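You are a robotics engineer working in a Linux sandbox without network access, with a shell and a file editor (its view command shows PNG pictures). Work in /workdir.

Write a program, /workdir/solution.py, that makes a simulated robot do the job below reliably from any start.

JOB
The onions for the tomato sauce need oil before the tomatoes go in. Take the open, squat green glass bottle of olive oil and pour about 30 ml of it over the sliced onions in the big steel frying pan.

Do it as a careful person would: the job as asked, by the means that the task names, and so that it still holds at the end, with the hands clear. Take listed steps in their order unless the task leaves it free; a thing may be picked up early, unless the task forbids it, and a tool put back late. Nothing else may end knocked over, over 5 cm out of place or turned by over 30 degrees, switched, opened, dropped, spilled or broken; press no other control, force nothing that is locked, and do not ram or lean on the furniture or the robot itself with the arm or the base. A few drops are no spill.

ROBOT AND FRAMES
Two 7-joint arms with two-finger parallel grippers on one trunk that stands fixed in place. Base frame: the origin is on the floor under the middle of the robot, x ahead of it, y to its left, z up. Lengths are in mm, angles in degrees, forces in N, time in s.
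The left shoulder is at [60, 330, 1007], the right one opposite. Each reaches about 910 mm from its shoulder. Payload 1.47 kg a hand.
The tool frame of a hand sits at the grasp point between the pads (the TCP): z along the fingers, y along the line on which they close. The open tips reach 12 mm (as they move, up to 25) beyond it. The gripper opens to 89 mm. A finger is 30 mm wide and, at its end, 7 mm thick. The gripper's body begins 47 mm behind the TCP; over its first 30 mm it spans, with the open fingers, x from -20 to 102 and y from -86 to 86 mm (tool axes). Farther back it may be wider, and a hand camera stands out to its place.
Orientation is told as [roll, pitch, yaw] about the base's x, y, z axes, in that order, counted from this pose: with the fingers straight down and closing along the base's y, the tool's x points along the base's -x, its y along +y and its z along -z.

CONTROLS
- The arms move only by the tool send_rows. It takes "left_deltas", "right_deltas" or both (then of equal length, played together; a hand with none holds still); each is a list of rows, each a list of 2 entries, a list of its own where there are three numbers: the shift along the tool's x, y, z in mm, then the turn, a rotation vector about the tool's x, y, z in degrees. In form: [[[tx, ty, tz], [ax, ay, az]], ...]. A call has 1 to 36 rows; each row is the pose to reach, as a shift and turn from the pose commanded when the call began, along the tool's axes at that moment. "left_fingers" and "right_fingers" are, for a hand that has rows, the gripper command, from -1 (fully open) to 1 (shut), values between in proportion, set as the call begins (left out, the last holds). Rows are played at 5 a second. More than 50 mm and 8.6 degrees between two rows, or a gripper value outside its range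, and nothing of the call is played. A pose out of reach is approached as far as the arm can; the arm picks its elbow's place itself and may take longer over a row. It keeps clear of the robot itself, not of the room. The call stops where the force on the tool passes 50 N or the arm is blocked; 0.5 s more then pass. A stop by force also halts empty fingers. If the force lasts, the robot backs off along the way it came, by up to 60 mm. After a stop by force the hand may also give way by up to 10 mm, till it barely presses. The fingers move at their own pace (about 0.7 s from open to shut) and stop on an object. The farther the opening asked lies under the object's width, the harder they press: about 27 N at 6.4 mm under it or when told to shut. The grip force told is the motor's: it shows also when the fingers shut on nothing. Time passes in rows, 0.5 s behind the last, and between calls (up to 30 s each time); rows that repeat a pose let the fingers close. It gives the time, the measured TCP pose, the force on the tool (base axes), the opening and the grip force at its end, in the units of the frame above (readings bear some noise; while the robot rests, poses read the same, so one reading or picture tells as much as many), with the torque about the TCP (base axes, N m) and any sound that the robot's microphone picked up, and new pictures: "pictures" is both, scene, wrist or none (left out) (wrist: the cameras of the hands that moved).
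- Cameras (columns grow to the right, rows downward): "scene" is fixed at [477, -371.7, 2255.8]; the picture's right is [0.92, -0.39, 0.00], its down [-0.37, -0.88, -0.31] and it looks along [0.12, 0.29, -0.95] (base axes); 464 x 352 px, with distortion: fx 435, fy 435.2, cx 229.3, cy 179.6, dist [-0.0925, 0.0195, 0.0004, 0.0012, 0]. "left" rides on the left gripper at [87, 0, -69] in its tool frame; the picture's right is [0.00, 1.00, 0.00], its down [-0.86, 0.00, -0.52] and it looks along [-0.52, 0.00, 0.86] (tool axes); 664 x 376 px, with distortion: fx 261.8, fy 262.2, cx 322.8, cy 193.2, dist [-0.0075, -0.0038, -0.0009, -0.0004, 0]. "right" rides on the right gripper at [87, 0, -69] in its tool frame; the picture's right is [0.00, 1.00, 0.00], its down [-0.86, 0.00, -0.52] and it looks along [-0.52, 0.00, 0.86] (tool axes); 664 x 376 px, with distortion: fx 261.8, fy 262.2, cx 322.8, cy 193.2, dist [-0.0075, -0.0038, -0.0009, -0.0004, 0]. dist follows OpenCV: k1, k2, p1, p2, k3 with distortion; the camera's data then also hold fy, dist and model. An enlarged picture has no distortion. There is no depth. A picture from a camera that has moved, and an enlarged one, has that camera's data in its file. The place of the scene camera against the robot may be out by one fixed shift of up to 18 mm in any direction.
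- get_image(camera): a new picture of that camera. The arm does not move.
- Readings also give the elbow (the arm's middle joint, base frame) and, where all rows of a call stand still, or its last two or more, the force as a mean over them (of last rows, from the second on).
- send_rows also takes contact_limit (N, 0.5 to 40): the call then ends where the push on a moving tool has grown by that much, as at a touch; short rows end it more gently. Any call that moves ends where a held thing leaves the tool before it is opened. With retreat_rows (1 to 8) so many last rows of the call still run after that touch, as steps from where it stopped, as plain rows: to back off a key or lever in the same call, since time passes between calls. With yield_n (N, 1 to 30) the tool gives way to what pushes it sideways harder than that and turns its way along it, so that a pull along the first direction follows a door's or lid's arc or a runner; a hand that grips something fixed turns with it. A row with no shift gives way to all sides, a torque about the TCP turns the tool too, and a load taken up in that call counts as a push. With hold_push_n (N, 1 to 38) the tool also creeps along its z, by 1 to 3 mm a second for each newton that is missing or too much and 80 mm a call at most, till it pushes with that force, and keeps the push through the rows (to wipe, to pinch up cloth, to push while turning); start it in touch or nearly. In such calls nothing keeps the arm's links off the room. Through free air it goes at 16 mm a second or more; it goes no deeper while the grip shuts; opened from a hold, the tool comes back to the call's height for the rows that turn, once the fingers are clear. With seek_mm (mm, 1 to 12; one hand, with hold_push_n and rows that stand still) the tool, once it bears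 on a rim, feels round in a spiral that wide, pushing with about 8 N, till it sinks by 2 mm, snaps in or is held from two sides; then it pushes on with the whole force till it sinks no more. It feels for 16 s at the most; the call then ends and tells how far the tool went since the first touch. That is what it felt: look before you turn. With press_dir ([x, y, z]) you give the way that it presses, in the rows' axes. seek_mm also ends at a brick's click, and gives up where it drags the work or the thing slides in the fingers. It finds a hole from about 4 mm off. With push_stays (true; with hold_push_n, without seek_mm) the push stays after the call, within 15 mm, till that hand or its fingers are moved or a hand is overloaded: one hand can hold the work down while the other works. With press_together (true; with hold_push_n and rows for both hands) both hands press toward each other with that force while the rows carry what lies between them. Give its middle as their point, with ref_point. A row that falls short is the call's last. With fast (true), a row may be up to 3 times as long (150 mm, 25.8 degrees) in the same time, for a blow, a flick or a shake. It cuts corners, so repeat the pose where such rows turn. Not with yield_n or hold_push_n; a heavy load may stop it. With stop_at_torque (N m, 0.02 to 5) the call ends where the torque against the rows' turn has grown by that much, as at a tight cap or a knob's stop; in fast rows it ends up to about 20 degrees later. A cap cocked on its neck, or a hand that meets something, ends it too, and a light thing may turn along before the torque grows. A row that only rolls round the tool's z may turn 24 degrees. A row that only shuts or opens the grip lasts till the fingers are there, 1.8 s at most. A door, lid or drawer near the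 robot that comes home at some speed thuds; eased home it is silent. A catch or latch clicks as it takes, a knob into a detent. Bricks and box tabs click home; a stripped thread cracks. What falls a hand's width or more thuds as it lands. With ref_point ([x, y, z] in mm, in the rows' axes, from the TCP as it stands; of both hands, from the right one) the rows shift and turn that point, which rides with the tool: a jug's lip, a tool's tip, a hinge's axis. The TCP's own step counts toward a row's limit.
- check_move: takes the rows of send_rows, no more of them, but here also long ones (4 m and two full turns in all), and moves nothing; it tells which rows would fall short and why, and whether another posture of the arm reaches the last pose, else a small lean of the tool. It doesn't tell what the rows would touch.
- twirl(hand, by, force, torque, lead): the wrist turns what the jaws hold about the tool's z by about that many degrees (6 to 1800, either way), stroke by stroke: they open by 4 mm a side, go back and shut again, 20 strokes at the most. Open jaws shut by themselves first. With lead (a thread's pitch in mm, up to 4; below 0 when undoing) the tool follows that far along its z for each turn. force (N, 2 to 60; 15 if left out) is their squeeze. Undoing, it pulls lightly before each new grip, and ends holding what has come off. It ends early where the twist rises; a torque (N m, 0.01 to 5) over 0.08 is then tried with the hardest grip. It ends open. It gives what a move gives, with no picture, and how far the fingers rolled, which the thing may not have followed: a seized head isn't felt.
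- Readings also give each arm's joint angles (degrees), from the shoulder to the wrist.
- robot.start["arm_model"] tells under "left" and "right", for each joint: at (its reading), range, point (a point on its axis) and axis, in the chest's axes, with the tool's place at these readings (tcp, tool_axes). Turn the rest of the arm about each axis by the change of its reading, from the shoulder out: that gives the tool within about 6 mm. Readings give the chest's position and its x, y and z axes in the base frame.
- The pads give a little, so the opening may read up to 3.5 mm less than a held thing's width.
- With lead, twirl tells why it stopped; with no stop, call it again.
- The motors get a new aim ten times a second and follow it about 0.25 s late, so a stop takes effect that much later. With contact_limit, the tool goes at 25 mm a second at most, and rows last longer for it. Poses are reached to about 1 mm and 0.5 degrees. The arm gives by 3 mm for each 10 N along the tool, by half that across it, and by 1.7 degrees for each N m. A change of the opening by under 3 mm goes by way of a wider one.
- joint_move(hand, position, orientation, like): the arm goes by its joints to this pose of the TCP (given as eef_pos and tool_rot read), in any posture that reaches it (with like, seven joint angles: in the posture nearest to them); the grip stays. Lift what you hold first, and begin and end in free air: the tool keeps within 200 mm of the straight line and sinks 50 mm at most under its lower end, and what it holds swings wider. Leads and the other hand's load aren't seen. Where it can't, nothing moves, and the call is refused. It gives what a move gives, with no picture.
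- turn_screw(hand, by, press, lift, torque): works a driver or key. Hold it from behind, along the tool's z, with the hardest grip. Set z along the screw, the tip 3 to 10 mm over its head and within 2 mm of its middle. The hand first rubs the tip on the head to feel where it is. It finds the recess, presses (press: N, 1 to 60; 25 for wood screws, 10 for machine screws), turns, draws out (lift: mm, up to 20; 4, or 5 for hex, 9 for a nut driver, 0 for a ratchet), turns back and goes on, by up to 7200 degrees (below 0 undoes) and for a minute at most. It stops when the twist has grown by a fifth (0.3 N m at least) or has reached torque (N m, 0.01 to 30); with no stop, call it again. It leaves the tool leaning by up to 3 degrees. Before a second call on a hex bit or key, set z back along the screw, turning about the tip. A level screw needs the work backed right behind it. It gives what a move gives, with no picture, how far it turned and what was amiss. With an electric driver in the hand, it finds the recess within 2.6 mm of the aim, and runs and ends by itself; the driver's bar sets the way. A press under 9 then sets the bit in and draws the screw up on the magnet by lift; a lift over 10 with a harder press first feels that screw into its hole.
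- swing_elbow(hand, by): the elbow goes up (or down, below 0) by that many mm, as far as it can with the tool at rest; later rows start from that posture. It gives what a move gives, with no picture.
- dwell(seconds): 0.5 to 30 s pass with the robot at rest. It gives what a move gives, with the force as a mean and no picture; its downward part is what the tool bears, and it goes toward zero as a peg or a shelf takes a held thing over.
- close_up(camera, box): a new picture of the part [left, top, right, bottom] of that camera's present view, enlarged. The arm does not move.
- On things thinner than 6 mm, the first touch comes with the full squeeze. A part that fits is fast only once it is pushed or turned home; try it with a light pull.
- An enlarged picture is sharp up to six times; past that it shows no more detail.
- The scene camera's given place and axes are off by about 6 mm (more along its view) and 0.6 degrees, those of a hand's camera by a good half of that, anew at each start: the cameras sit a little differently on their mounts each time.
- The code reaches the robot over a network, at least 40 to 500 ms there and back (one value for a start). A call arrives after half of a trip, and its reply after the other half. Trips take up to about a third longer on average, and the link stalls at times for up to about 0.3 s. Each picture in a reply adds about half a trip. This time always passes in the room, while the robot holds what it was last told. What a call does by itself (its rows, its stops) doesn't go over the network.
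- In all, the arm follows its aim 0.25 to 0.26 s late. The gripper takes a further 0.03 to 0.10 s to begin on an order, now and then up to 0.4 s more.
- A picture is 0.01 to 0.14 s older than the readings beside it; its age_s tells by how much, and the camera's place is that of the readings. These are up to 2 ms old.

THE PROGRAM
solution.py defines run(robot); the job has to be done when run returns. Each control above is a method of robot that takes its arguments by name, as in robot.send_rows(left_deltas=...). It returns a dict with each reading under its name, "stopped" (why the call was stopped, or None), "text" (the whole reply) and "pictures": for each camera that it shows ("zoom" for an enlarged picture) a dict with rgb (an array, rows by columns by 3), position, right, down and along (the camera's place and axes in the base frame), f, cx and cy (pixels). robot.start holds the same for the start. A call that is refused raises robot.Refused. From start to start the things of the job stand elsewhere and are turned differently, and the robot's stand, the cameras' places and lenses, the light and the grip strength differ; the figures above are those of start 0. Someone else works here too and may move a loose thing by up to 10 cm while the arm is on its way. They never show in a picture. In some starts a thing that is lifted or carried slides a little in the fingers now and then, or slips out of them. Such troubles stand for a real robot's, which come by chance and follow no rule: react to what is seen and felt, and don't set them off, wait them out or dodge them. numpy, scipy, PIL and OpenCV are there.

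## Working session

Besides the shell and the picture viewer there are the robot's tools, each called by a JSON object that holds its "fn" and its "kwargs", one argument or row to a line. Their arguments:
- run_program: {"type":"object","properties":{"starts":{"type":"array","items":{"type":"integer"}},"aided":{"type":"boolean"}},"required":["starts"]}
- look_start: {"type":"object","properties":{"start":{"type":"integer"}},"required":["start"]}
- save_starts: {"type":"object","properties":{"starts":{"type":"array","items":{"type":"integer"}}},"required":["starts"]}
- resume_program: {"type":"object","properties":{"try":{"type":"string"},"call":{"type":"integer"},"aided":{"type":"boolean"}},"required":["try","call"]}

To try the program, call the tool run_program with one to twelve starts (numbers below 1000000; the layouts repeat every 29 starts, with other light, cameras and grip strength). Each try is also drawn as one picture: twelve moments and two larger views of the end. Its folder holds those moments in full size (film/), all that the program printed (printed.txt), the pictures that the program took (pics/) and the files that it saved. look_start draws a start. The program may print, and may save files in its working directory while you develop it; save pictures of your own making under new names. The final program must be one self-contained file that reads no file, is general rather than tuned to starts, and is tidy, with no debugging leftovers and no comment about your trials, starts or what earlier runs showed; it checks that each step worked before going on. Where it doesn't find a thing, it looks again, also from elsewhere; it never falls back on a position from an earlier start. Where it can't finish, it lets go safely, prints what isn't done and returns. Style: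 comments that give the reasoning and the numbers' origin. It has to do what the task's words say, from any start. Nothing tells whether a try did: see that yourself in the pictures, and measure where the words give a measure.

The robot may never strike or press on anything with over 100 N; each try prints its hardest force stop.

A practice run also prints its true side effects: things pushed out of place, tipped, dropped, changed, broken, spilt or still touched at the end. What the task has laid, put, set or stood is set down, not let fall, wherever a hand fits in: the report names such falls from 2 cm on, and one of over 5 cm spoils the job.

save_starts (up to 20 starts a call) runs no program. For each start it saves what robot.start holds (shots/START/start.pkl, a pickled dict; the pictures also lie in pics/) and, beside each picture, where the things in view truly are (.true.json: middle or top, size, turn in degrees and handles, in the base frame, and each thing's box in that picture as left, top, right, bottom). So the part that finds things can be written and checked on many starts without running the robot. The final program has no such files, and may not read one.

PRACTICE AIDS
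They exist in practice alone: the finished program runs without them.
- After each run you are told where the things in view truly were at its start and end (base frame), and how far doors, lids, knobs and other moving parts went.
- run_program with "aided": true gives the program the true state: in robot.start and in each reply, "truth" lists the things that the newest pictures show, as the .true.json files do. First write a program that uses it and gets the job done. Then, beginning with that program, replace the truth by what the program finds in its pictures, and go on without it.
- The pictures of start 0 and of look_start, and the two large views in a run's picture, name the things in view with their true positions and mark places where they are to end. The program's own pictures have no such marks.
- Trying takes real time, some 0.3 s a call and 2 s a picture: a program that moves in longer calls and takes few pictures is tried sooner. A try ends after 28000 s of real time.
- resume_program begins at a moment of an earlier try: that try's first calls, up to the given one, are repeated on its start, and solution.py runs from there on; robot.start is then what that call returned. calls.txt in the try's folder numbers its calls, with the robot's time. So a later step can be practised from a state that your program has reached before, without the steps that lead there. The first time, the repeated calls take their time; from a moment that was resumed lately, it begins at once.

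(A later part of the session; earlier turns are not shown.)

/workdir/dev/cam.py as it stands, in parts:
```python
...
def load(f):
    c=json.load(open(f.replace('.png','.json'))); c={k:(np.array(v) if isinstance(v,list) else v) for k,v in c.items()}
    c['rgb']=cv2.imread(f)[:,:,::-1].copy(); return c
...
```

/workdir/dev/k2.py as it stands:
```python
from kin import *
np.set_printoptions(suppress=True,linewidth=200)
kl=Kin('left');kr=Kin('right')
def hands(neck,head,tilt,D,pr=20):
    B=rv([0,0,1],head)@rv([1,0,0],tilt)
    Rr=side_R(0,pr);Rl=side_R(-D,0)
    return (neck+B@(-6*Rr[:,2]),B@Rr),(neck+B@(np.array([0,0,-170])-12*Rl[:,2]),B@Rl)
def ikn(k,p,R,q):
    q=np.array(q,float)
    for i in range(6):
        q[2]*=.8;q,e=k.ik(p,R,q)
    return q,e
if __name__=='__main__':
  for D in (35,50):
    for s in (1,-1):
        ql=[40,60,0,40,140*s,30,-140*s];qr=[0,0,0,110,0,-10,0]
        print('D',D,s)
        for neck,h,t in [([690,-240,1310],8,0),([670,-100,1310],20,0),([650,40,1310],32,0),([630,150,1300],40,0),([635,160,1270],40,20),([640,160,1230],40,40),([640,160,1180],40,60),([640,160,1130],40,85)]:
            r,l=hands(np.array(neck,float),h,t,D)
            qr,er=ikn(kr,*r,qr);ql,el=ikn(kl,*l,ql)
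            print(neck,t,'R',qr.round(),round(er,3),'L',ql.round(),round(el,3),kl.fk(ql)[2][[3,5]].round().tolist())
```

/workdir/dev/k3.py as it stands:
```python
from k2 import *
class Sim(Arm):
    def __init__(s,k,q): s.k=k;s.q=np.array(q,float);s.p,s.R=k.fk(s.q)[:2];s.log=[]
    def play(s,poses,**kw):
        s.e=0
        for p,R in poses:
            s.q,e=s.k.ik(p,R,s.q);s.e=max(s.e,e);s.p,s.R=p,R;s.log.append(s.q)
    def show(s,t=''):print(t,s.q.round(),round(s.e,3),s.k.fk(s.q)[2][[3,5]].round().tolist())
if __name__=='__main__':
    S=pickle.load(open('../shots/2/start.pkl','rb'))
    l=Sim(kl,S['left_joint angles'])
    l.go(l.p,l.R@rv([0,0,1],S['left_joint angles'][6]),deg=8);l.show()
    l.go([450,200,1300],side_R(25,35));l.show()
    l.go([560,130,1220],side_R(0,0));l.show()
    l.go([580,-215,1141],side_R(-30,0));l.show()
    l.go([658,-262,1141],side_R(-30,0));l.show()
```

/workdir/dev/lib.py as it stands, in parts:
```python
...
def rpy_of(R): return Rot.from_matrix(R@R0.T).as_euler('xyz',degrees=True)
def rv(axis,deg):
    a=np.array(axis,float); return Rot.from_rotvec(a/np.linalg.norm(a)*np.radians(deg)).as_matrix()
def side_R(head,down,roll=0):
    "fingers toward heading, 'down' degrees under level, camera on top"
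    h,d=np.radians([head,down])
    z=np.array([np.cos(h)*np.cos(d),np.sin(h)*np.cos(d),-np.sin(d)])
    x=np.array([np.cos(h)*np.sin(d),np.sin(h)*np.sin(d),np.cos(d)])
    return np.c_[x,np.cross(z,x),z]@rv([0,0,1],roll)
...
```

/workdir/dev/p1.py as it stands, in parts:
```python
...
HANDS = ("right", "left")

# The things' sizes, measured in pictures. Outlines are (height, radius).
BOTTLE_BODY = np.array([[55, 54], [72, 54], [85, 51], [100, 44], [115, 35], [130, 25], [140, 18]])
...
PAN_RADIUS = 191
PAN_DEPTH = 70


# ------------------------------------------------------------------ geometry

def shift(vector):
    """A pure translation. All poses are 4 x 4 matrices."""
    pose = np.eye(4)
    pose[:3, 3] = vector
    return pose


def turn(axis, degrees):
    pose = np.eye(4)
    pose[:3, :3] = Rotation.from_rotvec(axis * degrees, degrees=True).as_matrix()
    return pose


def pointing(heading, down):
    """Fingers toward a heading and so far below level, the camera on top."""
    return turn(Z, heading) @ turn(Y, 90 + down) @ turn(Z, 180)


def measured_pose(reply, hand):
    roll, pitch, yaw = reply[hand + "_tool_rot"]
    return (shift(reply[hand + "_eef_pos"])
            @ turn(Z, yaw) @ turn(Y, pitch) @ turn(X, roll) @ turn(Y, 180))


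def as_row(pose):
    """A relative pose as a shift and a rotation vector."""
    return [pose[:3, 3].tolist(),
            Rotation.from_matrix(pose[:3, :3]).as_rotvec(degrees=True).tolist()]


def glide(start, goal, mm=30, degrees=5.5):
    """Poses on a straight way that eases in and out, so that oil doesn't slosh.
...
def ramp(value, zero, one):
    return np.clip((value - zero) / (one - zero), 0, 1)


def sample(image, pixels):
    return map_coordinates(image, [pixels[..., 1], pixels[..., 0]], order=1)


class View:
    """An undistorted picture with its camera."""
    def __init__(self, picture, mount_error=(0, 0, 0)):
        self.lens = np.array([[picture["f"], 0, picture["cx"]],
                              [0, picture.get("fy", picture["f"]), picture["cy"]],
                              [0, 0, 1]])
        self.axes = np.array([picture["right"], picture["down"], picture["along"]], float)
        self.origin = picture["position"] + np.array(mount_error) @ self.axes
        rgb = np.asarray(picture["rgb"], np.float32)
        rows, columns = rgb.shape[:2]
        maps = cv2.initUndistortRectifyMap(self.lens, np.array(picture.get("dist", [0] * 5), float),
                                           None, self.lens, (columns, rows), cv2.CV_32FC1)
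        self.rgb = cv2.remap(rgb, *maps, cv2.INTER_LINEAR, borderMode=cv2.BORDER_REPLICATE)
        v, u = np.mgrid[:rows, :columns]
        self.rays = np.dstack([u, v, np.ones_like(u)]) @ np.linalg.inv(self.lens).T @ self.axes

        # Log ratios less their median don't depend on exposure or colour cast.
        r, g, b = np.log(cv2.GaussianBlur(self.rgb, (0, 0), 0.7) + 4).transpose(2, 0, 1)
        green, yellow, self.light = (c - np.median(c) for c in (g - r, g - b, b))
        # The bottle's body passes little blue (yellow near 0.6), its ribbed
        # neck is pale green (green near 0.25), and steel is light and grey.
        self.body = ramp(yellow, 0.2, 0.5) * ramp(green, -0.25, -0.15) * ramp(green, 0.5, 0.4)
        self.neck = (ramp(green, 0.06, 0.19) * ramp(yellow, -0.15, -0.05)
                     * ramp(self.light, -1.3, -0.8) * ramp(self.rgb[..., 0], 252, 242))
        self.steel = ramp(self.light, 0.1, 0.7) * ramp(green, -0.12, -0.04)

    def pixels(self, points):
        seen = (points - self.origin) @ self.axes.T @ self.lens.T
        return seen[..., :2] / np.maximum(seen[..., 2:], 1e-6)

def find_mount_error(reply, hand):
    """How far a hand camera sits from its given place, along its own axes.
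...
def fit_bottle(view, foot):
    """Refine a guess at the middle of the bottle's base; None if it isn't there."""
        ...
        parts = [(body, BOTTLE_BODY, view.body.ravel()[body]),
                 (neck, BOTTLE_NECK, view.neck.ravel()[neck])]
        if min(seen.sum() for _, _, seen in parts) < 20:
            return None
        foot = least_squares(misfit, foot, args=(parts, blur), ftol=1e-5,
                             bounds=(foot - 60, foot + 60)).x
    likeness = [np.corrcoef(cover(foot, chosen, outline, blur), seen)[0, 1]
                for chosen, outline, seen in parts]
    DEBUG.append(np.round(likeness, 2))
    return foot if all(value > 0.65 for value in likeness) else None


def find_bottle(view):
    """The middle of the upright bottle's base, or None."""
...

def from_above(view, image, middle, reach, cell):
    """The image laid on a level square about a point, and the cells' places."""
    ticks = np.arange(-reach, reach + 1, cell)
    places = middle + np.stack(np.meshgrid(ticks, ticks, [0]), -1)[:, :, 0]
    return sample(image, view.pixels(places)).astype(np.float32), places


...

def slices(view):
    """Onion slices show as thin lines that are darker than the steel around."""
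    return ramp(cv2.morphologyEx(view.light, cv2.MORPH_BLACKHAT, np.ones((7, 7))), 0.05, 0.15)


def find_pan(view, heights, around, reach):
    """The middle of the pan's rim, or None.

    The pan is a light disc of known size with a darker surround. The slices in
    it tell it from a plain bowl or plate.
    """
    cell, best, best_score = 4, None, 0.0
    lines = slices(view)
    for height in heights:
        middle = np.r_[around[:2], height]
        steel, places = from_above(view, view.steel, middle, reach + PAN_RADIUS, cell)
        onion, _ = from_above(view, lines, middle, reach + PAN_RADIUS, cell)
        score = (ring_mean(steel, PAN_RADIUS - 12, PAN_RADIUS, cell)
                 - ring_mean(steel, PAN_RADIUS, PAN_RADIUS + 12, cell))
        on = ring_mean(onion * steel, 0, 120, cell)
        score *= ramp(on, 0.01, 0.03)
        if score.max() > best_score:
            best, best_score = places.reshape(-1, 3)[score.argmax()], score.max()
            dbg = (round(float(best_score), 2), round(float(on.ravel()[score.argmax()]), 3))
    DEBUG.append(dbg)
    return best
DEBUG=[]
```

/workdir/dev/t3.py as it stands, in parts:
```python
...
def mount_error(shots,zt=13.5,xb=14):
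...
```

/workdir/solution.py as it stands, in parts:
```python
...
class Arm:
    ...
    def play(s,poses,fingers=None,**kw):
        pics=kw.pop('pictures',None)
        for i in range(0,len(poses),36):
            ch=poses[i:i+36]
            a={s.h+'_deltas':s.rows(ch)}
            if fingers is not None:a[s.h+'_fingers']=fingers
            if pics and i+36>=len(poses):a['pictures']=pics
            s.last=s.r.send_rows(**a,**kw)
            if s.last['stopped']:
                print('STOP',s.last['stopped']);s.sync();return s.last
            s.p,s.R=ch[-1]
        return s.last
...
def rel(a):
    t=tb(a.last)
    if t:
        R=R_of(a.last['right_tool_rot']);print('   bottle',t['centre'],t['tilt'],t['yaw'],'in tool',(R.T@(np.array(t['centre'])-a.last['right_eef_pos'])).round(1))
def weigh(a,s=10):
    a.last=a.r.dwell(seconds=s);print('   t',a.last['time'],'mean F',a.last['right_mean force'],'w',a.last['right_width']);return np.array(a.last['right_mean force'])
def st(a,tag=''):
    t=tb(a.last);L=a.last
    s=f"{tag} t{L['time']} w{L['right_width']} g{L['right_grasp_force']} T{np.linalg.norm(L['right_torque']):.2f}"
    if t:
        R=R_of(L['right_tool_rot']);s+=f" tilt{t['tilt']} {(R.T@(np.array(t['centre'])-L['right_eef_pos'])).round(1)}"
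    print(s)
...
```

```bash
cd /workdir/dev; cat > k5.py <<'E'
from k3 import *
from p1 import shift,turn,pointing,X,Y,Z,glide
import sys
def swing(s,by=1e9):
    z0=s.k.fk(s.q)[2][3,2]
    for i in range(300):
        pp,RR,P,A=s.k.fk(s.q);J=np.r_[np.cross(A,pp-P).T/300,A.T];n=np.linalg.svd(J)[2][-1]
        dz=s.k.fk(s.q+n)[2][3,2]-P[3,2]
        if abs(dz)<.03 or abs(P[3,2]-z0)>abs(by):break
        s.q,e=s.k.ik(s.p,s.R,s.q+n*np.sign(dz*by))
def go(s,T):s.go(T[:3,3],T[:3,:3])
def seq(st_,b,delta=0,dh=0,verbose=True,pan=None):
    S=pickle.load(open(f'../shots/{st_}/start.pkl','rb'))
    l=Sim(kl,S['left_joint angles']);a=Sim(kr,S['right_joint angles'])
    l.go(l.p,l.R@rv([0,0,1],S['left_joint angles'][6]),deg=8)
    a.go(a.p,a.R@rv([0,0,1],-S['right_joint angles'][6]),deg=8)
    look=lambda y,az:shift([60,y,1340])@turn(Z,az)@shift(400*X)@pointing(0,28)
    go(a,look(-330,5));go(l,look(330,-15))
    l.go([480,330,1300],side_R(50,30))
    l.go([560,330,1260],side_R(45,0));swing(l)
    l.go([580,130,1220],side_R(0,0))
    h=np.degrees(np.arctan2(b[1]+330,b[0]-60))
    F=shift([*b,1136])@turn(Z,h)
    G=pointing(0,20)@shift(-6*Z);K=shift(-171*Z)@pointing(-35,0)@shift(-12*Z)
    go(a,F@shift([-135,0,57])@G);go(a,F@G);a.show('grip');F=shift(200*Z)@F
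    go(l,F@K@shift([-20,-100,-110]));l.show('wait')
    go(l,F@K@shift([-20,0,-90]))
    go(a,F@G);go(l,F@K);a.show('up');l.show('fork')
    c=np.array(pan if pan is not None else b)+[-85,440];hp=np.degrees(np.arctan2(c[1]+330,c[0]-60))+dh
    for t in (0,20,40,60,75,86):
        r=np.radians(t);F1=shift([*c,1050+40+215*np.cos(r)+50*np.sin(r)])@turn(Z,hp+delta)@turn(X,t)@turn(Z,-delta)
        P=glide(F,F1);F=F1
        a.play([((f@G)[:3,3],(f@G)[:3,:3]) for f in P]);l.play([((f@K)[:3,3],(f@K)[:3,:3]) for f in P])
        if t in(0,40,86):a.show(f'{t} R');l.show(f'{t} L')
if __name__=='__main__':
    print(kl.rng.tolist(),kr.rng.tolist())
    for st_,b,d,dh in ((2,[668,-268],0,0),(2,[668,-268],8,0),(2,[668,-268],8,-12),(1,[718,-268],8,0),(1,[668,-318],8,0)):
        print('---',b,d,dh);seq(st_,b,d,dh)
E
python k5.py
```

```text
[[-175.0, 175.0], [-116.0, 118.0], [-175.0, 175.0], [-3.0, 181.0], [-175.0, 175.0], [-95.0, 178.0], [-175.0, 175.0]] [[-175.0, 175.0], [-116.0, 118.0], [-175.0, 175.0], [-3.0, 181.0], [-175.0, 175.0], [-95.0, 178.0], [-175.0, 175.0]]
--- [668, -268] 0 0
grip [  6.  -4.  -1. 133.   0. -18.  -0.] 0.0 [[91.0, -327.0, 1303.0], [406.0, -294.0, 1151.0]]
wait [  35.   13.    6.  101. -152.   27.  153.] 0.0 [[153.0, 257.0, 1280.0], [411.0, 29.0, 1213.0]]
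up [  5. -10.   1. 105.   0.  15.  -0.] 0.0 [[59.0, -329.0, 1305.0], [406.0, -294.0, 1351.0]]
fork [  41.   42.    7.   59. -124.   21.  120.] 0.0 [[233.0, 170.0, 1189.0], [474.0, -84.0, 1203.0]]
0 R [ 24.  13.  22.  84. -13.  14.   9.] 0.0 [[155.0, -266.0, 1282.0], [402.0, -19.0, 1321.0]]
0 L [  34.  -17.   -4.  139. -124.   49.  134.] 0.0 [[32.0, 353.0, 1302.0], [319.0, 186.0, 1187.0]]
40 R [ 6. 15. 45. 88. 31.  8. -1.] 0.0 [[169.0, -282.0, 1280.0], [399.0, -17.0, 1299.0]]
40 L [ 30. -39.  -6. 145. -79.  40.  54.] 0.0 [[-64.0, 407.0, 1266.0], [254.0, 259.0, 1249.0]]
86 R [-16.  74. 105. 102.  43. -29. -29.] 0.0 [[341.0, -356.0, 1103.0], [410.0, -24.0, 1194.0]]
86 L [ 35. -35.  -2. 135. -58.  71.   5.] 0.0 [[-41.0, 402.0, 1278.0], [255.0, 213.0, 1291.0]]
--- [668, -268] 8 0
grip [  6.  -4.  -1. 133.   0. -18.  -0.] 0.0 [[91.0, -327.0, 1303.0], [406.0, -294.0, 1151.0]]
wait [  35.   13.    6.  101. -152.   27.  153.] 0.0 [[153.0, 257.0, 1280.0], [411.0, 29.0, 1213.0]]
up [  5. -10.   1. 105.   0.  15.  -0.] 0.0 [[59.0, -329.0, 1305.0], [406.0, -294.0, 1351.0]]
fork [  41.   42.    7.   59. -124.   21.  120.] 0.0 [[233.0, 170.0, 1189.0], [474.0, -84.0, 1203.0]]
0 R [ 24.  13.  22.  84. -13.  14.   9.] 0.0 [[155.0, -266.0, 1282.0], [402.0, -19.0, 1321.0]]
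0 L [  34.  -17.   -4.  139. -124.   49.  134.] 0.0 [[32.0, 353.0, 1302.0], [319.0, 186.0, 1187.0]]
40 R [10. 15. 38. 84. 26. 18.  5.] 0.0 [[169.0, -278.0, 1279.0], [411.0, -25.0, 1318.0]]
40 L [ 33. -40.  -6. 143. -71.  45.  51.] 0.0 [[-59.0, 415.0, 1266.0], [248.0, 246.0, 1261.0]]
86 R [-14.  32.  70.  94.  84.  12. -28.] 0.0 [[237.0, -323.0, 1246.0], [441.0, -38.0, 1228.0]]
86 L [ 39. -30.  -3. 127. -49.  81.   7.] 0.0 [[-15.0, 395.0, 1288.0], [267.0, 188.0, 1321.0]]
--- [668, -268] 8 -12
grip [  6.  -4.  -1. 133.   0. -18.  -0.] 0.0 [[91.0, -327.0, 1303.0], [406.0, -294.0, 1151.0]]
wait [  35.   13.    6.  101. -152.   27.  153.] 0.0 [[153.0, 257.0, 1280.0], [411.0, 29.0, 1213.0]]
up [  5. -10.   1. 105.   0.  15.  -0.] 0.0 [[59.0, -329.0, 1305.0], [406.0, -294.0, 1351.0]]
fork [  41.   42.    7.   59. -124.   21.  120.] 0.0 [[233.0, 170.0, 1189.0], [474.0, -84.0, 1203.0]]
0 R [ 17.  15.  34.  79. -52.  25.  47.] 0.0 [[165.0, -267.0, 1278.0], [395.0, -10.0, 1343.0]]
0 L [  29.  -20.   -6.  139. -145.   36.  148.] 0.0 [[18.0, 360.0, 1300.0], [327.0, 227.0, 1198.0]]
40 R [  4.  16.  45.  87. -21.  12.  53.] 0.0 [[174.0, -285.0, 1278.0], [414.0, -30.0, 1304.0]]
40 L [ 15. -40.  -5. 147. -60.  18.  31.] 0.0 [[-83.0, 373.0, 1264.0], [260.0, 305.0, 1238.0]]
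86 R [-15.  38.  71. 108.  -4. -20.  56.] 0.0 [[262.0, -332.0, 1226.0], [416.0, -31.0, 1131.0]]
86 L [ 26. -35.  -2. 133. -47.  63.  -9.] 0.0 [[-52.0, 387.0, 1277.0], [267.0, 243.0, 1305.0]]
--- [718, -268] 8 0
grip [ 26.   5. -24. 122. -14. -17.  14.] 0.0 [[137.0, -316.0, 1294.0], [458.0, -311.0, 1153.0]]
wait [  33.   21.    6.   89. -158.   22.  157.] 0.0 [[188.0, 242.0, 1261.0], [462.0, 27.0, 1215.0]]
up [ 9. -1. -4. 95. -0. 16.  0.] 0.0 [[110.0, -325.0, 1300.0], [456.0, -293.0, 1351.0]]
fork [  39.   57.    7.   36. -108.   13.  103.] 0.0 [[270.0, 153.0, 1122.0], [530.0, -76.0, 1182.0]]
0 R [ 31.  21.  13.  73. -12.  17.   7.] 0.0 [[185.0, -242.0, 1262.0], [441.0, -9.0, 1321.0]]
0 L [  37.   -9.  -13.  130. -132.   44.  139.] 0.0 [[70.0, 337.0, 1304.0], [370.0, 194.0, 1191.0]]
40 R [17. 23. 30. 73. 20. 20.  9.] 0.0 [[202.0, -258.0, 1258.0], [455.0, -21.0, 1315.0]]
40 L [ 33. -30. -13. 137. -75.  36.  51.] 0.0 [[-21.0, 397.0, 1286.0], [302.0, 261.0, 1261.0]]
86 R [ -9.  40.  68.  86.  68.   8. -17.] 0.0 [[268.0, -314.0, 1220.0], [476.0, -32.0, 1215.0]]
86 L [ 40. -23. -10. 122. -52.  74.   4.] 0.0 [[14.0, 379.0, 1297.0], [316.0, 200.0, 1317.0]]
--- [668, -318] 8 0
grip [ 24.  -5. -19. 133.  11. -19. -11.] 0.0 [[89.0, -336.0, 1303.0], [405.0, -309.0, 1152.0]]
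wait [  35.   21.    8.   90. -156.   23.  155.] 0.0 [[182.0, 235.0, 1262.0], [435.0, -3.0, 1214.0]]
up [-24. -12.  23. 106.  15.  15. -10.] 0.0 [[57.0, -306.0, 1304.0], [405.0, -309.0, 1352.0]]
fork [  43.   57.    9.   37. -110.   15.  103.] 0.0 [[256.0, 139.0, 1124.0], [494.0, -112.0, 1182.0]]
0 R [ -7.   8.  50.  93. -19.  12.  13.] 0.0 [[137.0, -299.0, 1293.0], [396.0, -63.0, 1322.0]]
0 L [  42.  -13.   -7.  135. -122.   51.  133.] 0.0 [[53.0, 345.0, 1304.0], [320.0, 151.0, 1186.0]]
40 R [-23.  13.  70.  94.  20.  15.   8.] 0.0 [[156.0, -317.0, 1288.0], [403.0, -69.0, 1315.0]]
40 L [ 43. -35.  -8. 140. -73.  49.  55.] 0.0 [[-29.0, 422.0, 1276.0], [254.0, 214.0, 1265.0]]
86 R [-32.  50.  94. 109.  41.  -7.  -1.] 0.0 [[276.0, -403.0, 1198.0], [421.0, -82.0, 1194.0]]
86 L [ 48. -25.  -6. 123. -50.  83.  10.] 0.0 [[11.0, 392.0, 1294.0], [270.0, 156.0, 1323.0]]
```

```bash
cd /workdir/dev; python - <<'E'
s=open('p1.py').read()
a=s.index('def slices(view)')
s=s[:a]+'''def find_pan(view, heights, around, reach):
    """The middle of the pan's rim, within reach of a point; or None.

    The pan is a light disc of known size with a darker surround. The slices in
    it, which draw lines on 3 % or more of it, tell it from a plain bowl. A rim
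    in full view scores about 0.55, so 0.22 asks for two fifths of one.
    """
    best, best_score = None, 0.22
    for height in heights:
        places = level_grid(np.r_[around[:2], height], reach + PAN_RADIUS)
        pixels = view.pixels(places)
        steel, onion = sample(view.steel, pixels), sample(view.onion, pixels)
        score = (ring_mean(steel, PAN_RADIUS - 12, PAN_RADIUS)
                 - ring_mean(steel, PAN_RADIUS, PAN_RADIUS + 12))
        score *= ramp(ring_mean(onion, 0, 120), 0.005, 0.02)
        if score.max() > best_score:
            best, best_score = places.reshape(-1, 3)[score.argmax()], score.max()
    return best


def find_onions(view, pan):
    """The way from the pan's middle to the thickest onions within 40 mm of it."""
    floor = pan - PAN_DEPTH * Z
    places = level_grid(floor, PAN_RADIUS)
    density = ring_mean(sample(view.onion, view.pixels(places)), 0, 50)
    density[np.linalg.norm(places - floor, axis=2) > 40] = -1
    return places.reshape(-1, 3)[density.argmax()] - floor

'''
a=s.index('def from_above');b=s.index('def find_pan')
s=s[:a]+'''def level_grid(middle, reach):
    ticks = np.arange(-reach, reach + 1, CELL)
    return middle + np.stack(np.meshgrid(ticks, ticks, [0]), -1)[:, :, 0]


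def ring_mean(grid, inner, outer):
    """The mean over a ring about each cell of a level grid."""
    ticks = np.arange(-(outer // CELL), outer // CELL + 1) * CELL
    radius = np.hypot(*np.meshgrid(ticks, ticks))
    ring = (radius >= inner) & (radius <= outer)
    return cv2.filter2D(grid, -1, ring / ring.sum(), borderType=cv2.BORDER_CONSTANT)


'''+s[b:]
s=s.replace("    DEBUG.append(np.round(likeness, 2))\n","")
s=s.replace("PAN_DEPTH = 70\n","PAN_DEPTH = 70\nCELL = 4  # of the grid on which the pan is sought\n#CONSTANTS\n")
s=s.replace("self.light","light")
s=s.replace("""ramp(green, -0.12, -0.04)
""","""ramp(green, -0.12, -0.04)
        # Onion slices show as thin lines that are darker than the steel around.
        lines = cv2.morphologyEx(light, cv2.MORPH_BLACKHAT, np.ones((7, 7)))
        self.onion = self.steel * ramp(lines, 0.05, 0.15)
""")
open('p1.py','w').write(s)
E
cat > pc.py <<'E'

# The hold. The fingers' lower edge lies just on the shoulder under the neck.
GRIP_HEIGHT = 156
NECK_WIDTHS = (33, 38)  # the neck is 35 thick; the pads give a little
LIFT = 200              # the left hand then passes over things of the bottle's height
SUPPORT = 16            # push on the base: three times the 5 N that it bears when level

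# The pour.
DOSE = 30                  # ml
OIL_WEIGHT = 0.91 * 9.81e-3  # N for each ml
ML_PER_DEGREE = 22         # of tilt, once the oil has reached the lip
DRY_TILT = 70              # a half-full bottle of this shape begins to pour at 83
SCALE_NOISE = 0.155        # N, on both hands' summed mean force over one second
E
cat > p2.py <<'E'

# -------------------------------------------------------------------- moving

class Failure(Exception):
    """A step that didn't work."""


class Arms:
    """Both arms, with the poses that they were last told."""

    def __init__(self, robot):
        self.robot = robot
        self.reply = robot.start
        self.pose = {hand: measured_pose(self.reply, hand) for hand in HANDS}

    def play(self, paths, **options):
        """Follow a list of poses for each hand; False if that was stopped."""
        # Two more rows at the goal let the lagging arm arrive and give a mean force.
        count = max(map(len, paths.values())) + 2
        paths = {hand: path + path[-1:] * (count - len(path)) for hand, path in paths.items()}
        for part in np.array_split(range(count), -(-count // 36)):
            rows = {hand + "_deltas": [as_row(np.linalg.inv(self.pose[hand]) @ path[i]) for i in part]
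                    for hand, path in paths.items()}
            self.reply = self.robot.send_rows(**rows, **options)
            if self.reply["stopped"]:
                self.pose.update({hand: measured_pose(self.reply, hand) for hand in paths})
                return False
            self.pose.update({hand: path[part[-1]] for hand, path in paths.items()})
        return True

    def try_move(self, hand, goal, mm=30, **options):
        return self.play({hand: glide(self.pose[hand], goal, mm)}, **options)

    def move(self, hand, goal, mm=30, **options):
        """Move through free air, and make sure that the hand has arrived."""
        if not self.try_move(hand, goal, mm, **options):
            raise Failure(f"the {hand} arm {self.reply['stopped']}")
        if np.linalg.norm(self.reply[hand + "_eef_pos"] - goal[:3, 3]) > 15:
            raise Failure(f"the {hand} hand can't reach {goal[:3, 3].round()}")

    def fingers(self, hand, command):
        self.play({hand: [self.pose[hand]] * 4}, **{hand + "_fingers": command})
        return self.reply[hand + "_width"]

    def forces(self, seconds=0.5):
        """The mean forces on the right and the left hand."""
        self.reply = self.robot.dwell(seconds=seconds)
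        return [np.array(self.reply[hand + "_mean force"]) for hand in HANDS]

    def load(self, seconds=0.5):
        """The weight on both hands; what they do to each other cancels."""
        return -sum(self.forces(seconds))[2]


# ------------------------------------------------------------------- the job

# The hands in the bottle's frame, which sits in the neck at the grip's height,
# z along the bottle. The right leans down by 20 to keep its wrist over the things
# around. The left lies flat under the base (15 is half a finger's width), turned
# toward its own shoulder; its body, 47 behind the TCP, clears the radius of 55.
NECK_HOLD = pointing(0, 20) @ shift(-6 * Z)
BASE_HOLD = shift(-(GRIP_HEIGHT + 15) * Z) @ pointing(-35, 0) @ shift(-12 * Z)
BASE_GAP = 20  # left under the base while the fingers go in or out
BASE_BELOW = BASE_HOLD @ shift(-BASE_GAP * X)
BASE_BEHIND = BASE_BELOW @ shift(-90 * Z)
BASE_ASIDE = BASE_BELOW @ shift([0, -110, -110])  # clear of the open right hand


class Job:
    def __init__(self, robot):
        self.robot = robot
        self.arms = Arms(robot)
        chest = np.array(robot.start["chest position"])
        self.shoulder = {"right": chest + [60, -330, 0], "left": chest + [60, 330, 0]}
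        self.mount_error = {}
        self.pan = self.onions = None
        self.home = None     # the bottle's frame where it stood
        self.raised = None   # and where the left hand joins in
        self.gripped = self.supported = False
        self.weight = None
        self.tilt = 0
        self.poured = 0.0

    def heading(self, place):
        """The direction of a place from the right shoulder."""
        x, y, _ = place - self.shoulder["right"]
        return np.degrees(np.arctan2(y, x))

    def look(self, camera):
        reply = self.robot.get_image(camera=camera)
        if camera not in self.mount_error:
            self.mount_error[camera] = find_mount_error(reply, camera) if camera in HANDS else 0 * Z
        return View(reply["pictures"][camera], self.mount_error[camera])

    def survey(self, hand, headings):
        """Views of the worktop from high up, one heading after the other."""
        for heading in headings:
            self.arms.move(hand, shift(self.shoulder[hand]) @ turn(Z, heading)
                           @ shift([400, 0, 335]) @ pointing(0, 28))
            yield self.look(hand)

    def unwind_wrists(self):
        """Roll the last joints to the middle of their range."""
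        paths = {}
        for hand, sign in (("right", -1), ("left", 1)):
            roll = sign * self.arms.reply[hand + "_joint angles"][6]
            paths[hand] = [self.arms.pose[hand] @ turn(Z, roll * k / 8) for k in range(1, 9)]
        if not self.arms.play(paths):
            raise Failure("the wrists are blocked")

    def locate_pan(self):
        worktops = self.shoulder["left"][2] + np.arange(-120, 200, 10)
        for view in self.survey("left", (-15, 10, -35, 35)):
            self.pan = find_pan(view, worktops, view.origin + 450 * view.axes[2], 450)
            if self.pan is not None:
                self.onions = find_onions(view, self.pan)
                return
        raise Failure("no pan with onions is to be seen")

    def locate_bottle(self):
        for view in self.survey("right", (5, -25, 25)):
            foot = find_bottle(view)
            if foot is not None:
                return foot
        raise Failure("no upright oil bottle is to be seen")

    def ready_left_arm(self):
        """Level the left hand out to the side, which turns its wrist and elbow up.

        Levelled straight ahead, they would hang down among the things.
        """
        shoulder = shift(self.shoulder["left"])
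        self.arms.move("left", shoulder @ shift([420, 0, 295]) @ pointing(50, 30), left_fingers=0)
        self.arms.move("left", shoulder @ shift([500, 0, 255]) @ pointing(45, 0))
        self.robot.swing_elbow(hand="left", by=150)
        self.arms.move("left", shoulder @ shift([520, -200, 215]) @ pointing(0, 0))
        if self.arms.reply["left_elbow"][2] < self.shoulder["left"][2] + 200:
            raise Failure("the left elbow stays too low")

    def standing(self, foot):
        return shift(foot + GRIP_HEIGHT * Z) @ turn(Z, self.heading(foot))

    def reach_for_neck(self, foot):
        """Close in, look by look; the bottle's frame, or None if it has gone.

        Both looks are taken with the fingers higher than the bottle, so that it
        isn't hit if someone has moved it.
        """
        self.arms.move("right", self.standing(foot) @ shift([-135, 0, 70]) @ NECK_HOLD)
        foot = find_bottle(self.look("right"))
        if foot is None:
            return None
        above = self.standing(foot) @ shift([-22, 0, 58]) @ NECK_HOLD
        self.arms.move("right", above)
        foot = fit_bottle(self.look("right"), foot)
        if foot is None:
            return None
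        if self.arms.try_move("right", self.standing(foot) @ NECK_HOLD, contact_limit=4):
            if NECK_WIDTHS[0] < self.arms.fingers("right", 1) < NECK_WIDTHS[1]:
                return self.standing(foot)
            self.arms.fingers("right", -1)
        self.arms.move("right", above)
        return None

    def holds_neck(self):
        return self.arms.reply["right_width"] > NECK_WIDTHS[0] - 3

    def pick_up(self):
        """Lift the bottle by the neck and put the left hand under it."""
        arms = self.arms
        for _ in range(5):
            frame = self.reach_for_neck(self.locate_bottle())
            if frame is None:
                continue
            self.gripped = True
            self.home = frame if self.home is None else self.home
            self.raised = shift(LIFT * Z) @ frame
            # The left arm is all but straight at 880 from its shoulder.
            away = (frame[:3, 3] - self.shoulder["left"]) * [1, 1, 0]
            self.raised = shift(away * min(0, 880 / np.linalg.norm(away) - 1)) @ self.raised
            arms.move("left", self.raised @ BASE_ASIDE)
            arms.try_move("right", shift(LIFT * Z) @ frame @ NECK_HOLD, 16)
            if self.holds_neck():
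                arms.play({"right": glide(arms.pose["right"], self.raised @ NECK_HOLD, 16),
                           "left": glide(arms.pose["left"], self.raised @ BASE_BEHIND)})
            if self.holds_neck():
                self.support_base()
                return
            self.let_go()
        raise Failure("the bottle could not be picked up")

    def support_base(self):
        arms = self.arms
        self.weight = arms.load()
        self.supported = True
        arms.move("left", self.raised @ BASE_BELOW, 15)
        if arms.try_move("left", self.raised @ BASE_HOLD @ shift(12 * X), 2, contact_limit=3):
            raise Failure("the left hand doesn't meet the bottle's base")
        self.tighten()

    def bottle_frame(self):
        return self.arms.pose["right"] @ np.linalg.inv(NECK_HOLD)

    def tighten(self):
        """Check the hold, and keep up the push on the base as the bottle settles."""
        for _ in range(8):
            right, left = self.arms.forces()
            if not self.holds_neck() or abs(self.weight + right[2] + left[2]) > 3:
                raise Failure("the bottle no longer rests in both hands")
            missing = SUPPORT + left @ self.bottle_frame()[:3, 2]
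            if abs(missing) < 2.5:
                return
            step = shift(np.clip(missing / 3, -3, 3) * X)
            self.arms.play({"right": [self.arms.pose["right"]], "left": [self.arms.pose["left"] @ step]})
        raise Failure("the bottle doesn't sit firmly between the hands")

    def carry(self, goal):
        """Move the bottle's frame with both hands as one."""
        for _ in range(3):
            frame = self.bottle_frame()
            moves = [pose @ np.linalg.inv(frame) for pose in glide(frame, goal, 15, 2)]
            arrived = self.arms.play({hand: [move @ self.arms.pose[hand] for move in moves]
                                      for hand in HANDS})
            self.tighten()
            if arrived:
                return
        raise Failure("something is in the bottle's way")

    def over_pan(self, tilt):
        """The bottle's frame with its mouth over the onions."""
        spot = self.pan + self.onions
        # The base and the left hand, 215 down the bottle and 50 across it, stay
        # 40 over the rim.
        height = 40 + 215 * np.cos(np.radians(tilt)) + 50 * np.sin(np.radians(tilt))
        # The base swings to the left; the oil falls 18 beyond the grip. Tilting
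        # about an axis 8 off the right hand's keeps that arm's wrist up.
        return (shift(spot + height * Z) @ turn(Z, self.heading(spot) + 8) @ shift(18 * Y)
                @ turn(X, tilt) @ turn(Z, -8))

    def tilt_to(self, tilt):
        stages = int(abs(tilt - self.tilt) // 22) + 1
        for self.tilt in np.linspace(self.tilt, tilt, stages + 1)[1:]:
            self.carry(self.over_pan(self.tilt))

    def bring_to_pan(self):
        """Carry the bottle over, and make sure that the pan is still under it."""
        for _ in range(3):
            self.carry(self.over_pan(0))
            sightings = (find_pan(self.look(camera), [self.pan[2]], self.pan, 150)
                         for camera in ("right", "scene"))
            pan = next((pan for pan in sightings if pan is not None), None)
            if pan is None:
                break
            if np.linalg.norm(pan - self.pan) < 35:  # the scene camera's error
                return
            self.pan = pan
        raise Failure("the pan is no longer to be seen under the bottle")

    def pour(self):
        """Tilt step by step until the bottle is lighter by the dose.

        Oil runs only until its level is down to the lip, so each step lets out
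        a bounded amount, and there is time to weigh it.
        """
        self.tilt_to(DRY_TILT)
        full = np.mean([self.arms.load(30) for _ in range(3)])
        self.tilt_to(DRY_TILT + 7)
        while self.tilt < 100:
            # Weigh only until it is clear (3 sigma) that more is needed.
            loads = []
            while len(loads) < 18:
                loads.append(self.arms.load(5))
                self.poured = (full - np.mean(loads)) / OIL_WEIGHT
                doubt = SCALE_NOISE / OIL_WEIGHT / np.sqrt(5 * len(loads))
                if DOSE - self.poured > 3 * doubt:
                    break
            if DOSE - self.poured < 2.5:
                return
            self.tilt_to(self.tilt + min(0.7, (DOSE - self.poured) / ML_PER_DEGREE))
        raise Failure("too little oil comes out")

    def put_back(self):
        """Stand the bottle where it stood, from wherever the job has got to."""
        arms = self.arms
        if self.supported:
            if self.tilt:
                self.tilt_to(0)
            self.carry(self.raised)
            arms.move("left", self.raised @ BASE_BELOW, 3)
            arms.move("left", self.raised @ BASE_BEHIND)
            arms.move("left", self.raised @ BASE_ASIDE)
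            self.supported = False
        if self.gripped:
            arms.move("right", shift(LIFT * Z) @ self.home @ NECK_HOLD, 16)
            arms.move("right", shift(20 * Z) @ self.home @ NECK_HOLD, 16)
            arms.try_move("right", shift(-15 * Z) @ self.home @ NECK_HOLD, 2, contact_limit=6)
            if arms.load() > self.weight / 2:
                raise Failure("the bottle finds nothing to stand on")
            self.let_go()

    def let_go(self):
        self.arms.fingers("right", -1)
        self.gripped = False
        self.arms.move("right", shift(65 * Z) @ self.arms.pose["right"] @ shift(-20 * Z))

    def check_bottle_stands(self):
        foot = self.locate_bottle()
        if np.linalg.norm(foot[:2] - self.home[:2, 3]) > 45:
            raise Failure("the bottle is not back in its place")


def run(robot):
    job = Job(robot)
    problems = []
    for steps in ((job.unwind_wrists, job.locate_pan, job.ready_left_arm, job.pick_up,
                   job.bring_to_pan, job.pour),
                  (job.put_back, job.check_bottle_stands)):
        try:
            for step in steps:
                step()
        except (Failure, robot.Refused) as problem:
            problems.append(str(problem))
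    print(f"About {job.poured:.0f} ml of oil poured.")
    if problems:
        print("Not done:", "; ".join(problems))
E
cat > dbg.py <<'E'


# ---- debugging wrapper (development only)
_run = run
class _Spy:
    def __init__(s, robot):
        s.r = robot; s.start = robot.start; s.Refused = robot.Refused; s.n = 0; s.f = open('log.txt', 'w')
    def __getattr__(s, name):
        def call(**k):
            import sys
            fr = sys._getframe(1); st = []
            while fr and fr.f_code.co_name != 'run':
                st.append(fr.f_code.co_name); fr = fr.f_back
            job = fr.f_locals.get('job')
            try: L = getattr(s.r, name)(**k)
            except s.Refused as e:
                print('REFUSED', name, e, file=s.f, flush=True); raise
            s.n += 1
            o = f"{s.n} {'/'.join(x[:7] for x in st[::-1] if x not in ('play','try_move'))[-34:]} t{L.get('time')}"
            if name != 'get_image':
                r1 = lambda v: ','.join(f'{x:.1f}' for x in v)
                r0 = lambda v: ','.join(f'{x:.0f}' for x in v)
                o += f" w{L['right_width']}"
                for h in HANDS:
                    o += f" {h[0].upper()}[{r1(L[h+'_eef_pos'])}] F[{r1(L.get(h+'_mean force', L[h+'_contact_force']))}] T{np.linalg.norm(L[h+'_torque']):.2f}"
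                    if name == 'dwell': o += f" e[{r0(L[h+'_eef_pos']-job.arms.pose[h][:3,3])}]"
                if name == 'dwell': o += f" W{-L['right_mean force'][2]-L['left_mean force'][2]:.2f} ml{job.poured:.1f}"
                o += f" cmd{job.tilt:.1f}"
                b = [t for t in L.get('truth', []) if 'oil bottle' in t['name']]
                if b:
                    P = measured_pose(L, 'right') @ np.linalg.inv(NECK_HOLD)
                    o += f" tilt{b[0]['tilt']} rel[{r1((np.linalg.inv(P) @ np.r_[b[0]['centre'], 1])[:3])}]"
                o += f" | qr[{r0(L['right_joint angles'])}] ql[{r0(L['left_joint angles'])}] g{L['right_grasp_force']}"
                if L['stopped']: o += '\n   STOP ' + L['stopped']
                for key in L:
                    if 'sound' in key: o += f'\n   {key}: {L[key]}'
            print(o, file=s.f, flush=True)
            return L
        return call
_bring, _back = Job.bring_to_pan, Job.tilt_to
def _b(job):
    _bring(job); job.robot.forces = None; job.robot.dwell(seconds=3); job.robot.get_image(camera='left')
    print('pan', job.pan.round(), job.onions.round(), 'home', job.home[:3, 3].round(1))
def _t(job, tilt):
    if tilt == 0:
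        job.robot.get_image(camera='right'); job.robot.get_image(camera='scene')
    _back(job, tilt)
    if tilt == 0:
        job.robot.dwell(seconds=4); job.robot.get_image(camera='left')
Job.bring_to_pan, Job.tilt_to = _b, _t
def run(robot): _run(_Spy(robot))
E
cat > build.py <<'E'
import sys
s=open('/workdir/dev/p1.py').read().replace('#CONSTANTS\n',open('/workdir/dev/pc.py').read())+open('/workdir/dev/p2.py').read()
for n in sys.argv[1:]: s+=open(f'/workdir/dev/{n}.py').read()
open('/workdir/solution.py','w').write(s)
E
python build.py dbg; cd ..; python -c "
import solution as s,numpy as np
np.set_printoptions(suppress=True,precision=2)
print(s.BASE_ASIDE,s.BASE_BEHIND,s.NECK_HOLD)"; python -m pyflakes solution.py 2>&1 | head
```

```text
[[  -0.     -0.57    0.82  -36.84]
 [   0.     -0.82   -0.57  160.08]
 [   1.      0.      0.   -191.  ]
 [   0.      0.      0.      1.  ]] [[  -0.     -0.57    0.82  -83.55]
 [   0.     -0.82   -0.57   58.5 ]
 [   1.      0.      0.   -191.  ]
 [   0.      0.      0.      1.  ]] [[ 0.34  0.    0.94 -5.64]
 [ 0.   -1.    0.    0.  ]
 [ 0.94  0.   -0.34  2.05]
 [ 0.    0.    0.    1.  ]]
python3.13: No module named pyflakes
```

```bash
cd /workdir/dev; cat > fake.py <<'E'
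import sys;sys.path.insert(0,'..')
import solution as S,numpy as np,pickle
from k5 import Sim,kl,kr,swing
from lib import rpy_of,Rot
class Fake:
    class Refused(Exception):pass
    def __init__(s,st,foot):
        s.start=pickle.load(open(f'../shots/{st}/start.pkl','rb'));s.t=0;s.foot=np.array(foot,float)
        s.a={'right':Sim(kr,s.start['right_joint angles']),'left':Sim(kl,s.start['left_joint angles'])}
        for h,a in s.a.items():
            P=S.measured_pose(s.start,h);a.play([(P[:3,3],P[:3,:3])])
        s.w={'right':89,'left':89};s.ml=0;s.maxe=0
    def T(s,h):
        P=np.eye(4);P[:3,:3]=s.a[h].R;P[:3,3]=s.a[h].p;return P
    def F(s):
        if s.w['right']>40:return np.zeros(3),np.zeros(3)
        B=s.T('right')@np.linalg.inv(S.NECK_HOLD);s.ml=max(s.ml,22*(np.degrees(np.arccos(min(1,B[2,2])))-85.3))
        rel=(np.linalg.inv(B@S.BASE_HOLD)@s.T('left'))[:3,3]
        L=-B[:3,2]*2*max(0,rel[0])*(np.linalg.norm(rel[1:])<20)
        return np.array([0,0,-8.48+s.ml*.00893+3*max(0,s.foot[2]+156-B[2,3])])-L,L
    def rep(s,stop=None,sec=.4):
        r={'time':round(s.t,1),'stopped':stop,'pictures':{}}
        for (h,a),F in zip(s.a.items(),s.F()):
            r.update({h+'_eef_pos':list(a.k.fk(a.q)[0]),h+'_tool_rot':list(rpy_of(a.R)),h+'_width':s.w[h],h+'_joint angles':list(a.q),h+'_elbow':list(a.k.fk(a.q)[2][3]),
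             h+'_mean force':list(F+np.random.randn(3)*.11/sec**.5),h+'_contact_force':list(F),h+'_torque':[0,0,0],h+'_grasp_force':27})
        return r
    def send_rows(s,contact_limit=None,**k):
        P={}
        for h,a in s.a.items():
            if h+'_fingers' in k:s.w[h]=max(35.5 if h=='right' else 0,44.5*(1-k[h+'_fingers']))
            if h+'_deltas' in k:
                P[h]=[(a.p+a.R@t,a.R@Rot.from_rotvec(r,degrees=True).as_matrix()) for t,r in k[h+'_deltas']];n=len(P[h]);assert n<=36
        F0=np.array(s.F())
        for i in range(n):
            for h in P:
                a=s.a[h];p,R=P[h][i];assert np.linalg.norm(p-a.p)<50
                v=Rot.from_matrix(a.R.T@R).as_rotvec(degrees=True);assert np.linalg.norm(v)<8.6 or (np.linalg.norm(v[:2])<1e-3 and abs(v[2])<24),v
                a.play([(p,R)]);s.maxe=max(s.maxe,a.e)
            s.t+=.2
            if contact_limit and np.abs(np.array(s.F())-F0).max()>contact_limit:return s.rep('stopped: touch')
        s.t+=.8;return s.rep()
    def dwell(s,seconds):s.t+=seconds+.6;return s.rep(sec=seconds)
    def swing_elbow(s,hand,by):swing(s.a[hand],by);return s.rep()
    def get_image(s,camera):
        r=s.rep();r['pictures']=s.start['pictures'];return r
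import warnings;warnings.simplefilter('ignore')
S.find_mount_error=lambda *a:np.zeros(3);S.find_onions=lambda *a:np.array([-25,-30,0.])
for foot in eval(sys.argv[1]):
    f=Fake(0,foot)
    S.find_bottle=S.fit_bottle=lambda *a:f.foot
    S.find_pan=lambda *a:np.array([617,203,1050.])
    S.run(f);print(foot,'true',round(f.ml,1),'t',round(f.t),'ik',round(f.maxe,3))
E
python fake.py "[[668,-268,980],[718,-268,980],[800,-320,980],[600,-340,980]]"; head -c 1500 log.txt
```

```text
pan [ 617.  203. 1050.] [-25. -30.   0.] home [ 668. -268. 1136.]
About 28 ml of oil poured.
[668, -268, 980] true 30.1 t 479 ik 0.0
pan [ 617.  203. 1050.] [-25. -30.   0.] home [ 718. -268. 1136.]
About 35 ml of oil poured.
[718, -268, 980] true 33.0 t 451 ik 0.0
pan [ 617.  203. 1050.] [-25. -30.   0.] home [ 800. -320. 1136.]
About 31 ml of oil poured.
[800, -320, 980] true 27.5 t 493 ik 0.013
pan [ 617.  203. 1050.] [-25. -30.   0.] home [ 600. -340. 1136.]
About 30 ml of oil poured.
[600, -340, 980] true 33.5 t 574 ik 0.0
1 unwind_ t2.8 w89 R[247.7,-556.0,1316.1] F[0.2,-0.3,0.1] T0.00 L[299.1,114.6,1312.7] F[-0.3,0.4,-0.1] T0.00 cmd0.0 | qr[-17,-16,-22,69,-7,125,5] ql[24,-10,14,66,3,124,-2] g27
2 locate_/survey/move t6.6 w89 R[247.7,-556.0,1316.1] F[-0.1,-0.2,0.1] T0.00 L[446.5,226.5,1342.0] F[0.3,-0.2,0.1] T0.00 cmd0.0 | qr[-17,-16,-22,69,-7,125,5] ql[14,-46,1,125,1,39,-1] g27
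3 locate_/survey/look t6.6
4 ready_l/move t10.2 w89 R[247.7,-556.0,1316.1] F[-0.1,0.0,0.0] T0.00 L[480.1,330.0,1302.0] F[0.0,0.0,-0.0] T0.00 cmd0.0 | qr[-17,-16,-22,69,-7,125,5] ql[-41,-42,39,113,-20,60,54] g27
5 ready_l/move t12.6 w89 R[247.7,-556.0,1316.1] F[-0.0,-0.0,0.1] T0.00 L[560.1,330.0,1262.0] F[-0.1,0.1,0.2] T0.00 cmd0.0 | qr[-17,-16,-22,69,-7,125,5] ql[-66,-58,55,130,-40,18,84] g27
6 ready_l t12.6 w89 R[247.7,-556.0,1316.1] F[-0.0,-0.0,0.1] T0.00 L[560.1,330.0,1262.0] F[-0.1,0.2,0.3] T0.00 cmd0.0 | qr[-17,-16,-22,69,-7,125,5] ql[19,-20,4,125,-95,68,107] g27
7 ready_l/move t15.6 w89 R[247.7,-556.0,1316.1] F[0.1,-0.2,-0.1] T0.00 L[580.1,130.0,1222.0] F[-0.2,0.2,-0.3] T0.00 cmd0.0 | qr[-17,-16,-22,69,-7,125,5] ql[26,-18,0,127,-122,32,126] g27
8 pick_up/locate_/survey/move t19.8 w89 R[458.6,-295.1,1342.0] F[0.1,0.3,-0.2] T0.00 L[580.1,130.0,1222.0] F[0.1,-0.1,0.1] T0.00 cmd0.0 | qr[3,-46,1,125,3,39,-2] ql[26,-18,0,127,-122,32,126] g27
9 pick_up/locate_/survey/look t19.8
10 pick_up/reach_f/move t22.0 w89 R[459.4,-337.4,1208.1] F[0.0,0.1,0.0] T0.00 L[580.1,130.0,1222.0] F[-0.0,-0.1,0.1] T0.00 cmd0.0 | qr[-1,-55,1,1
```

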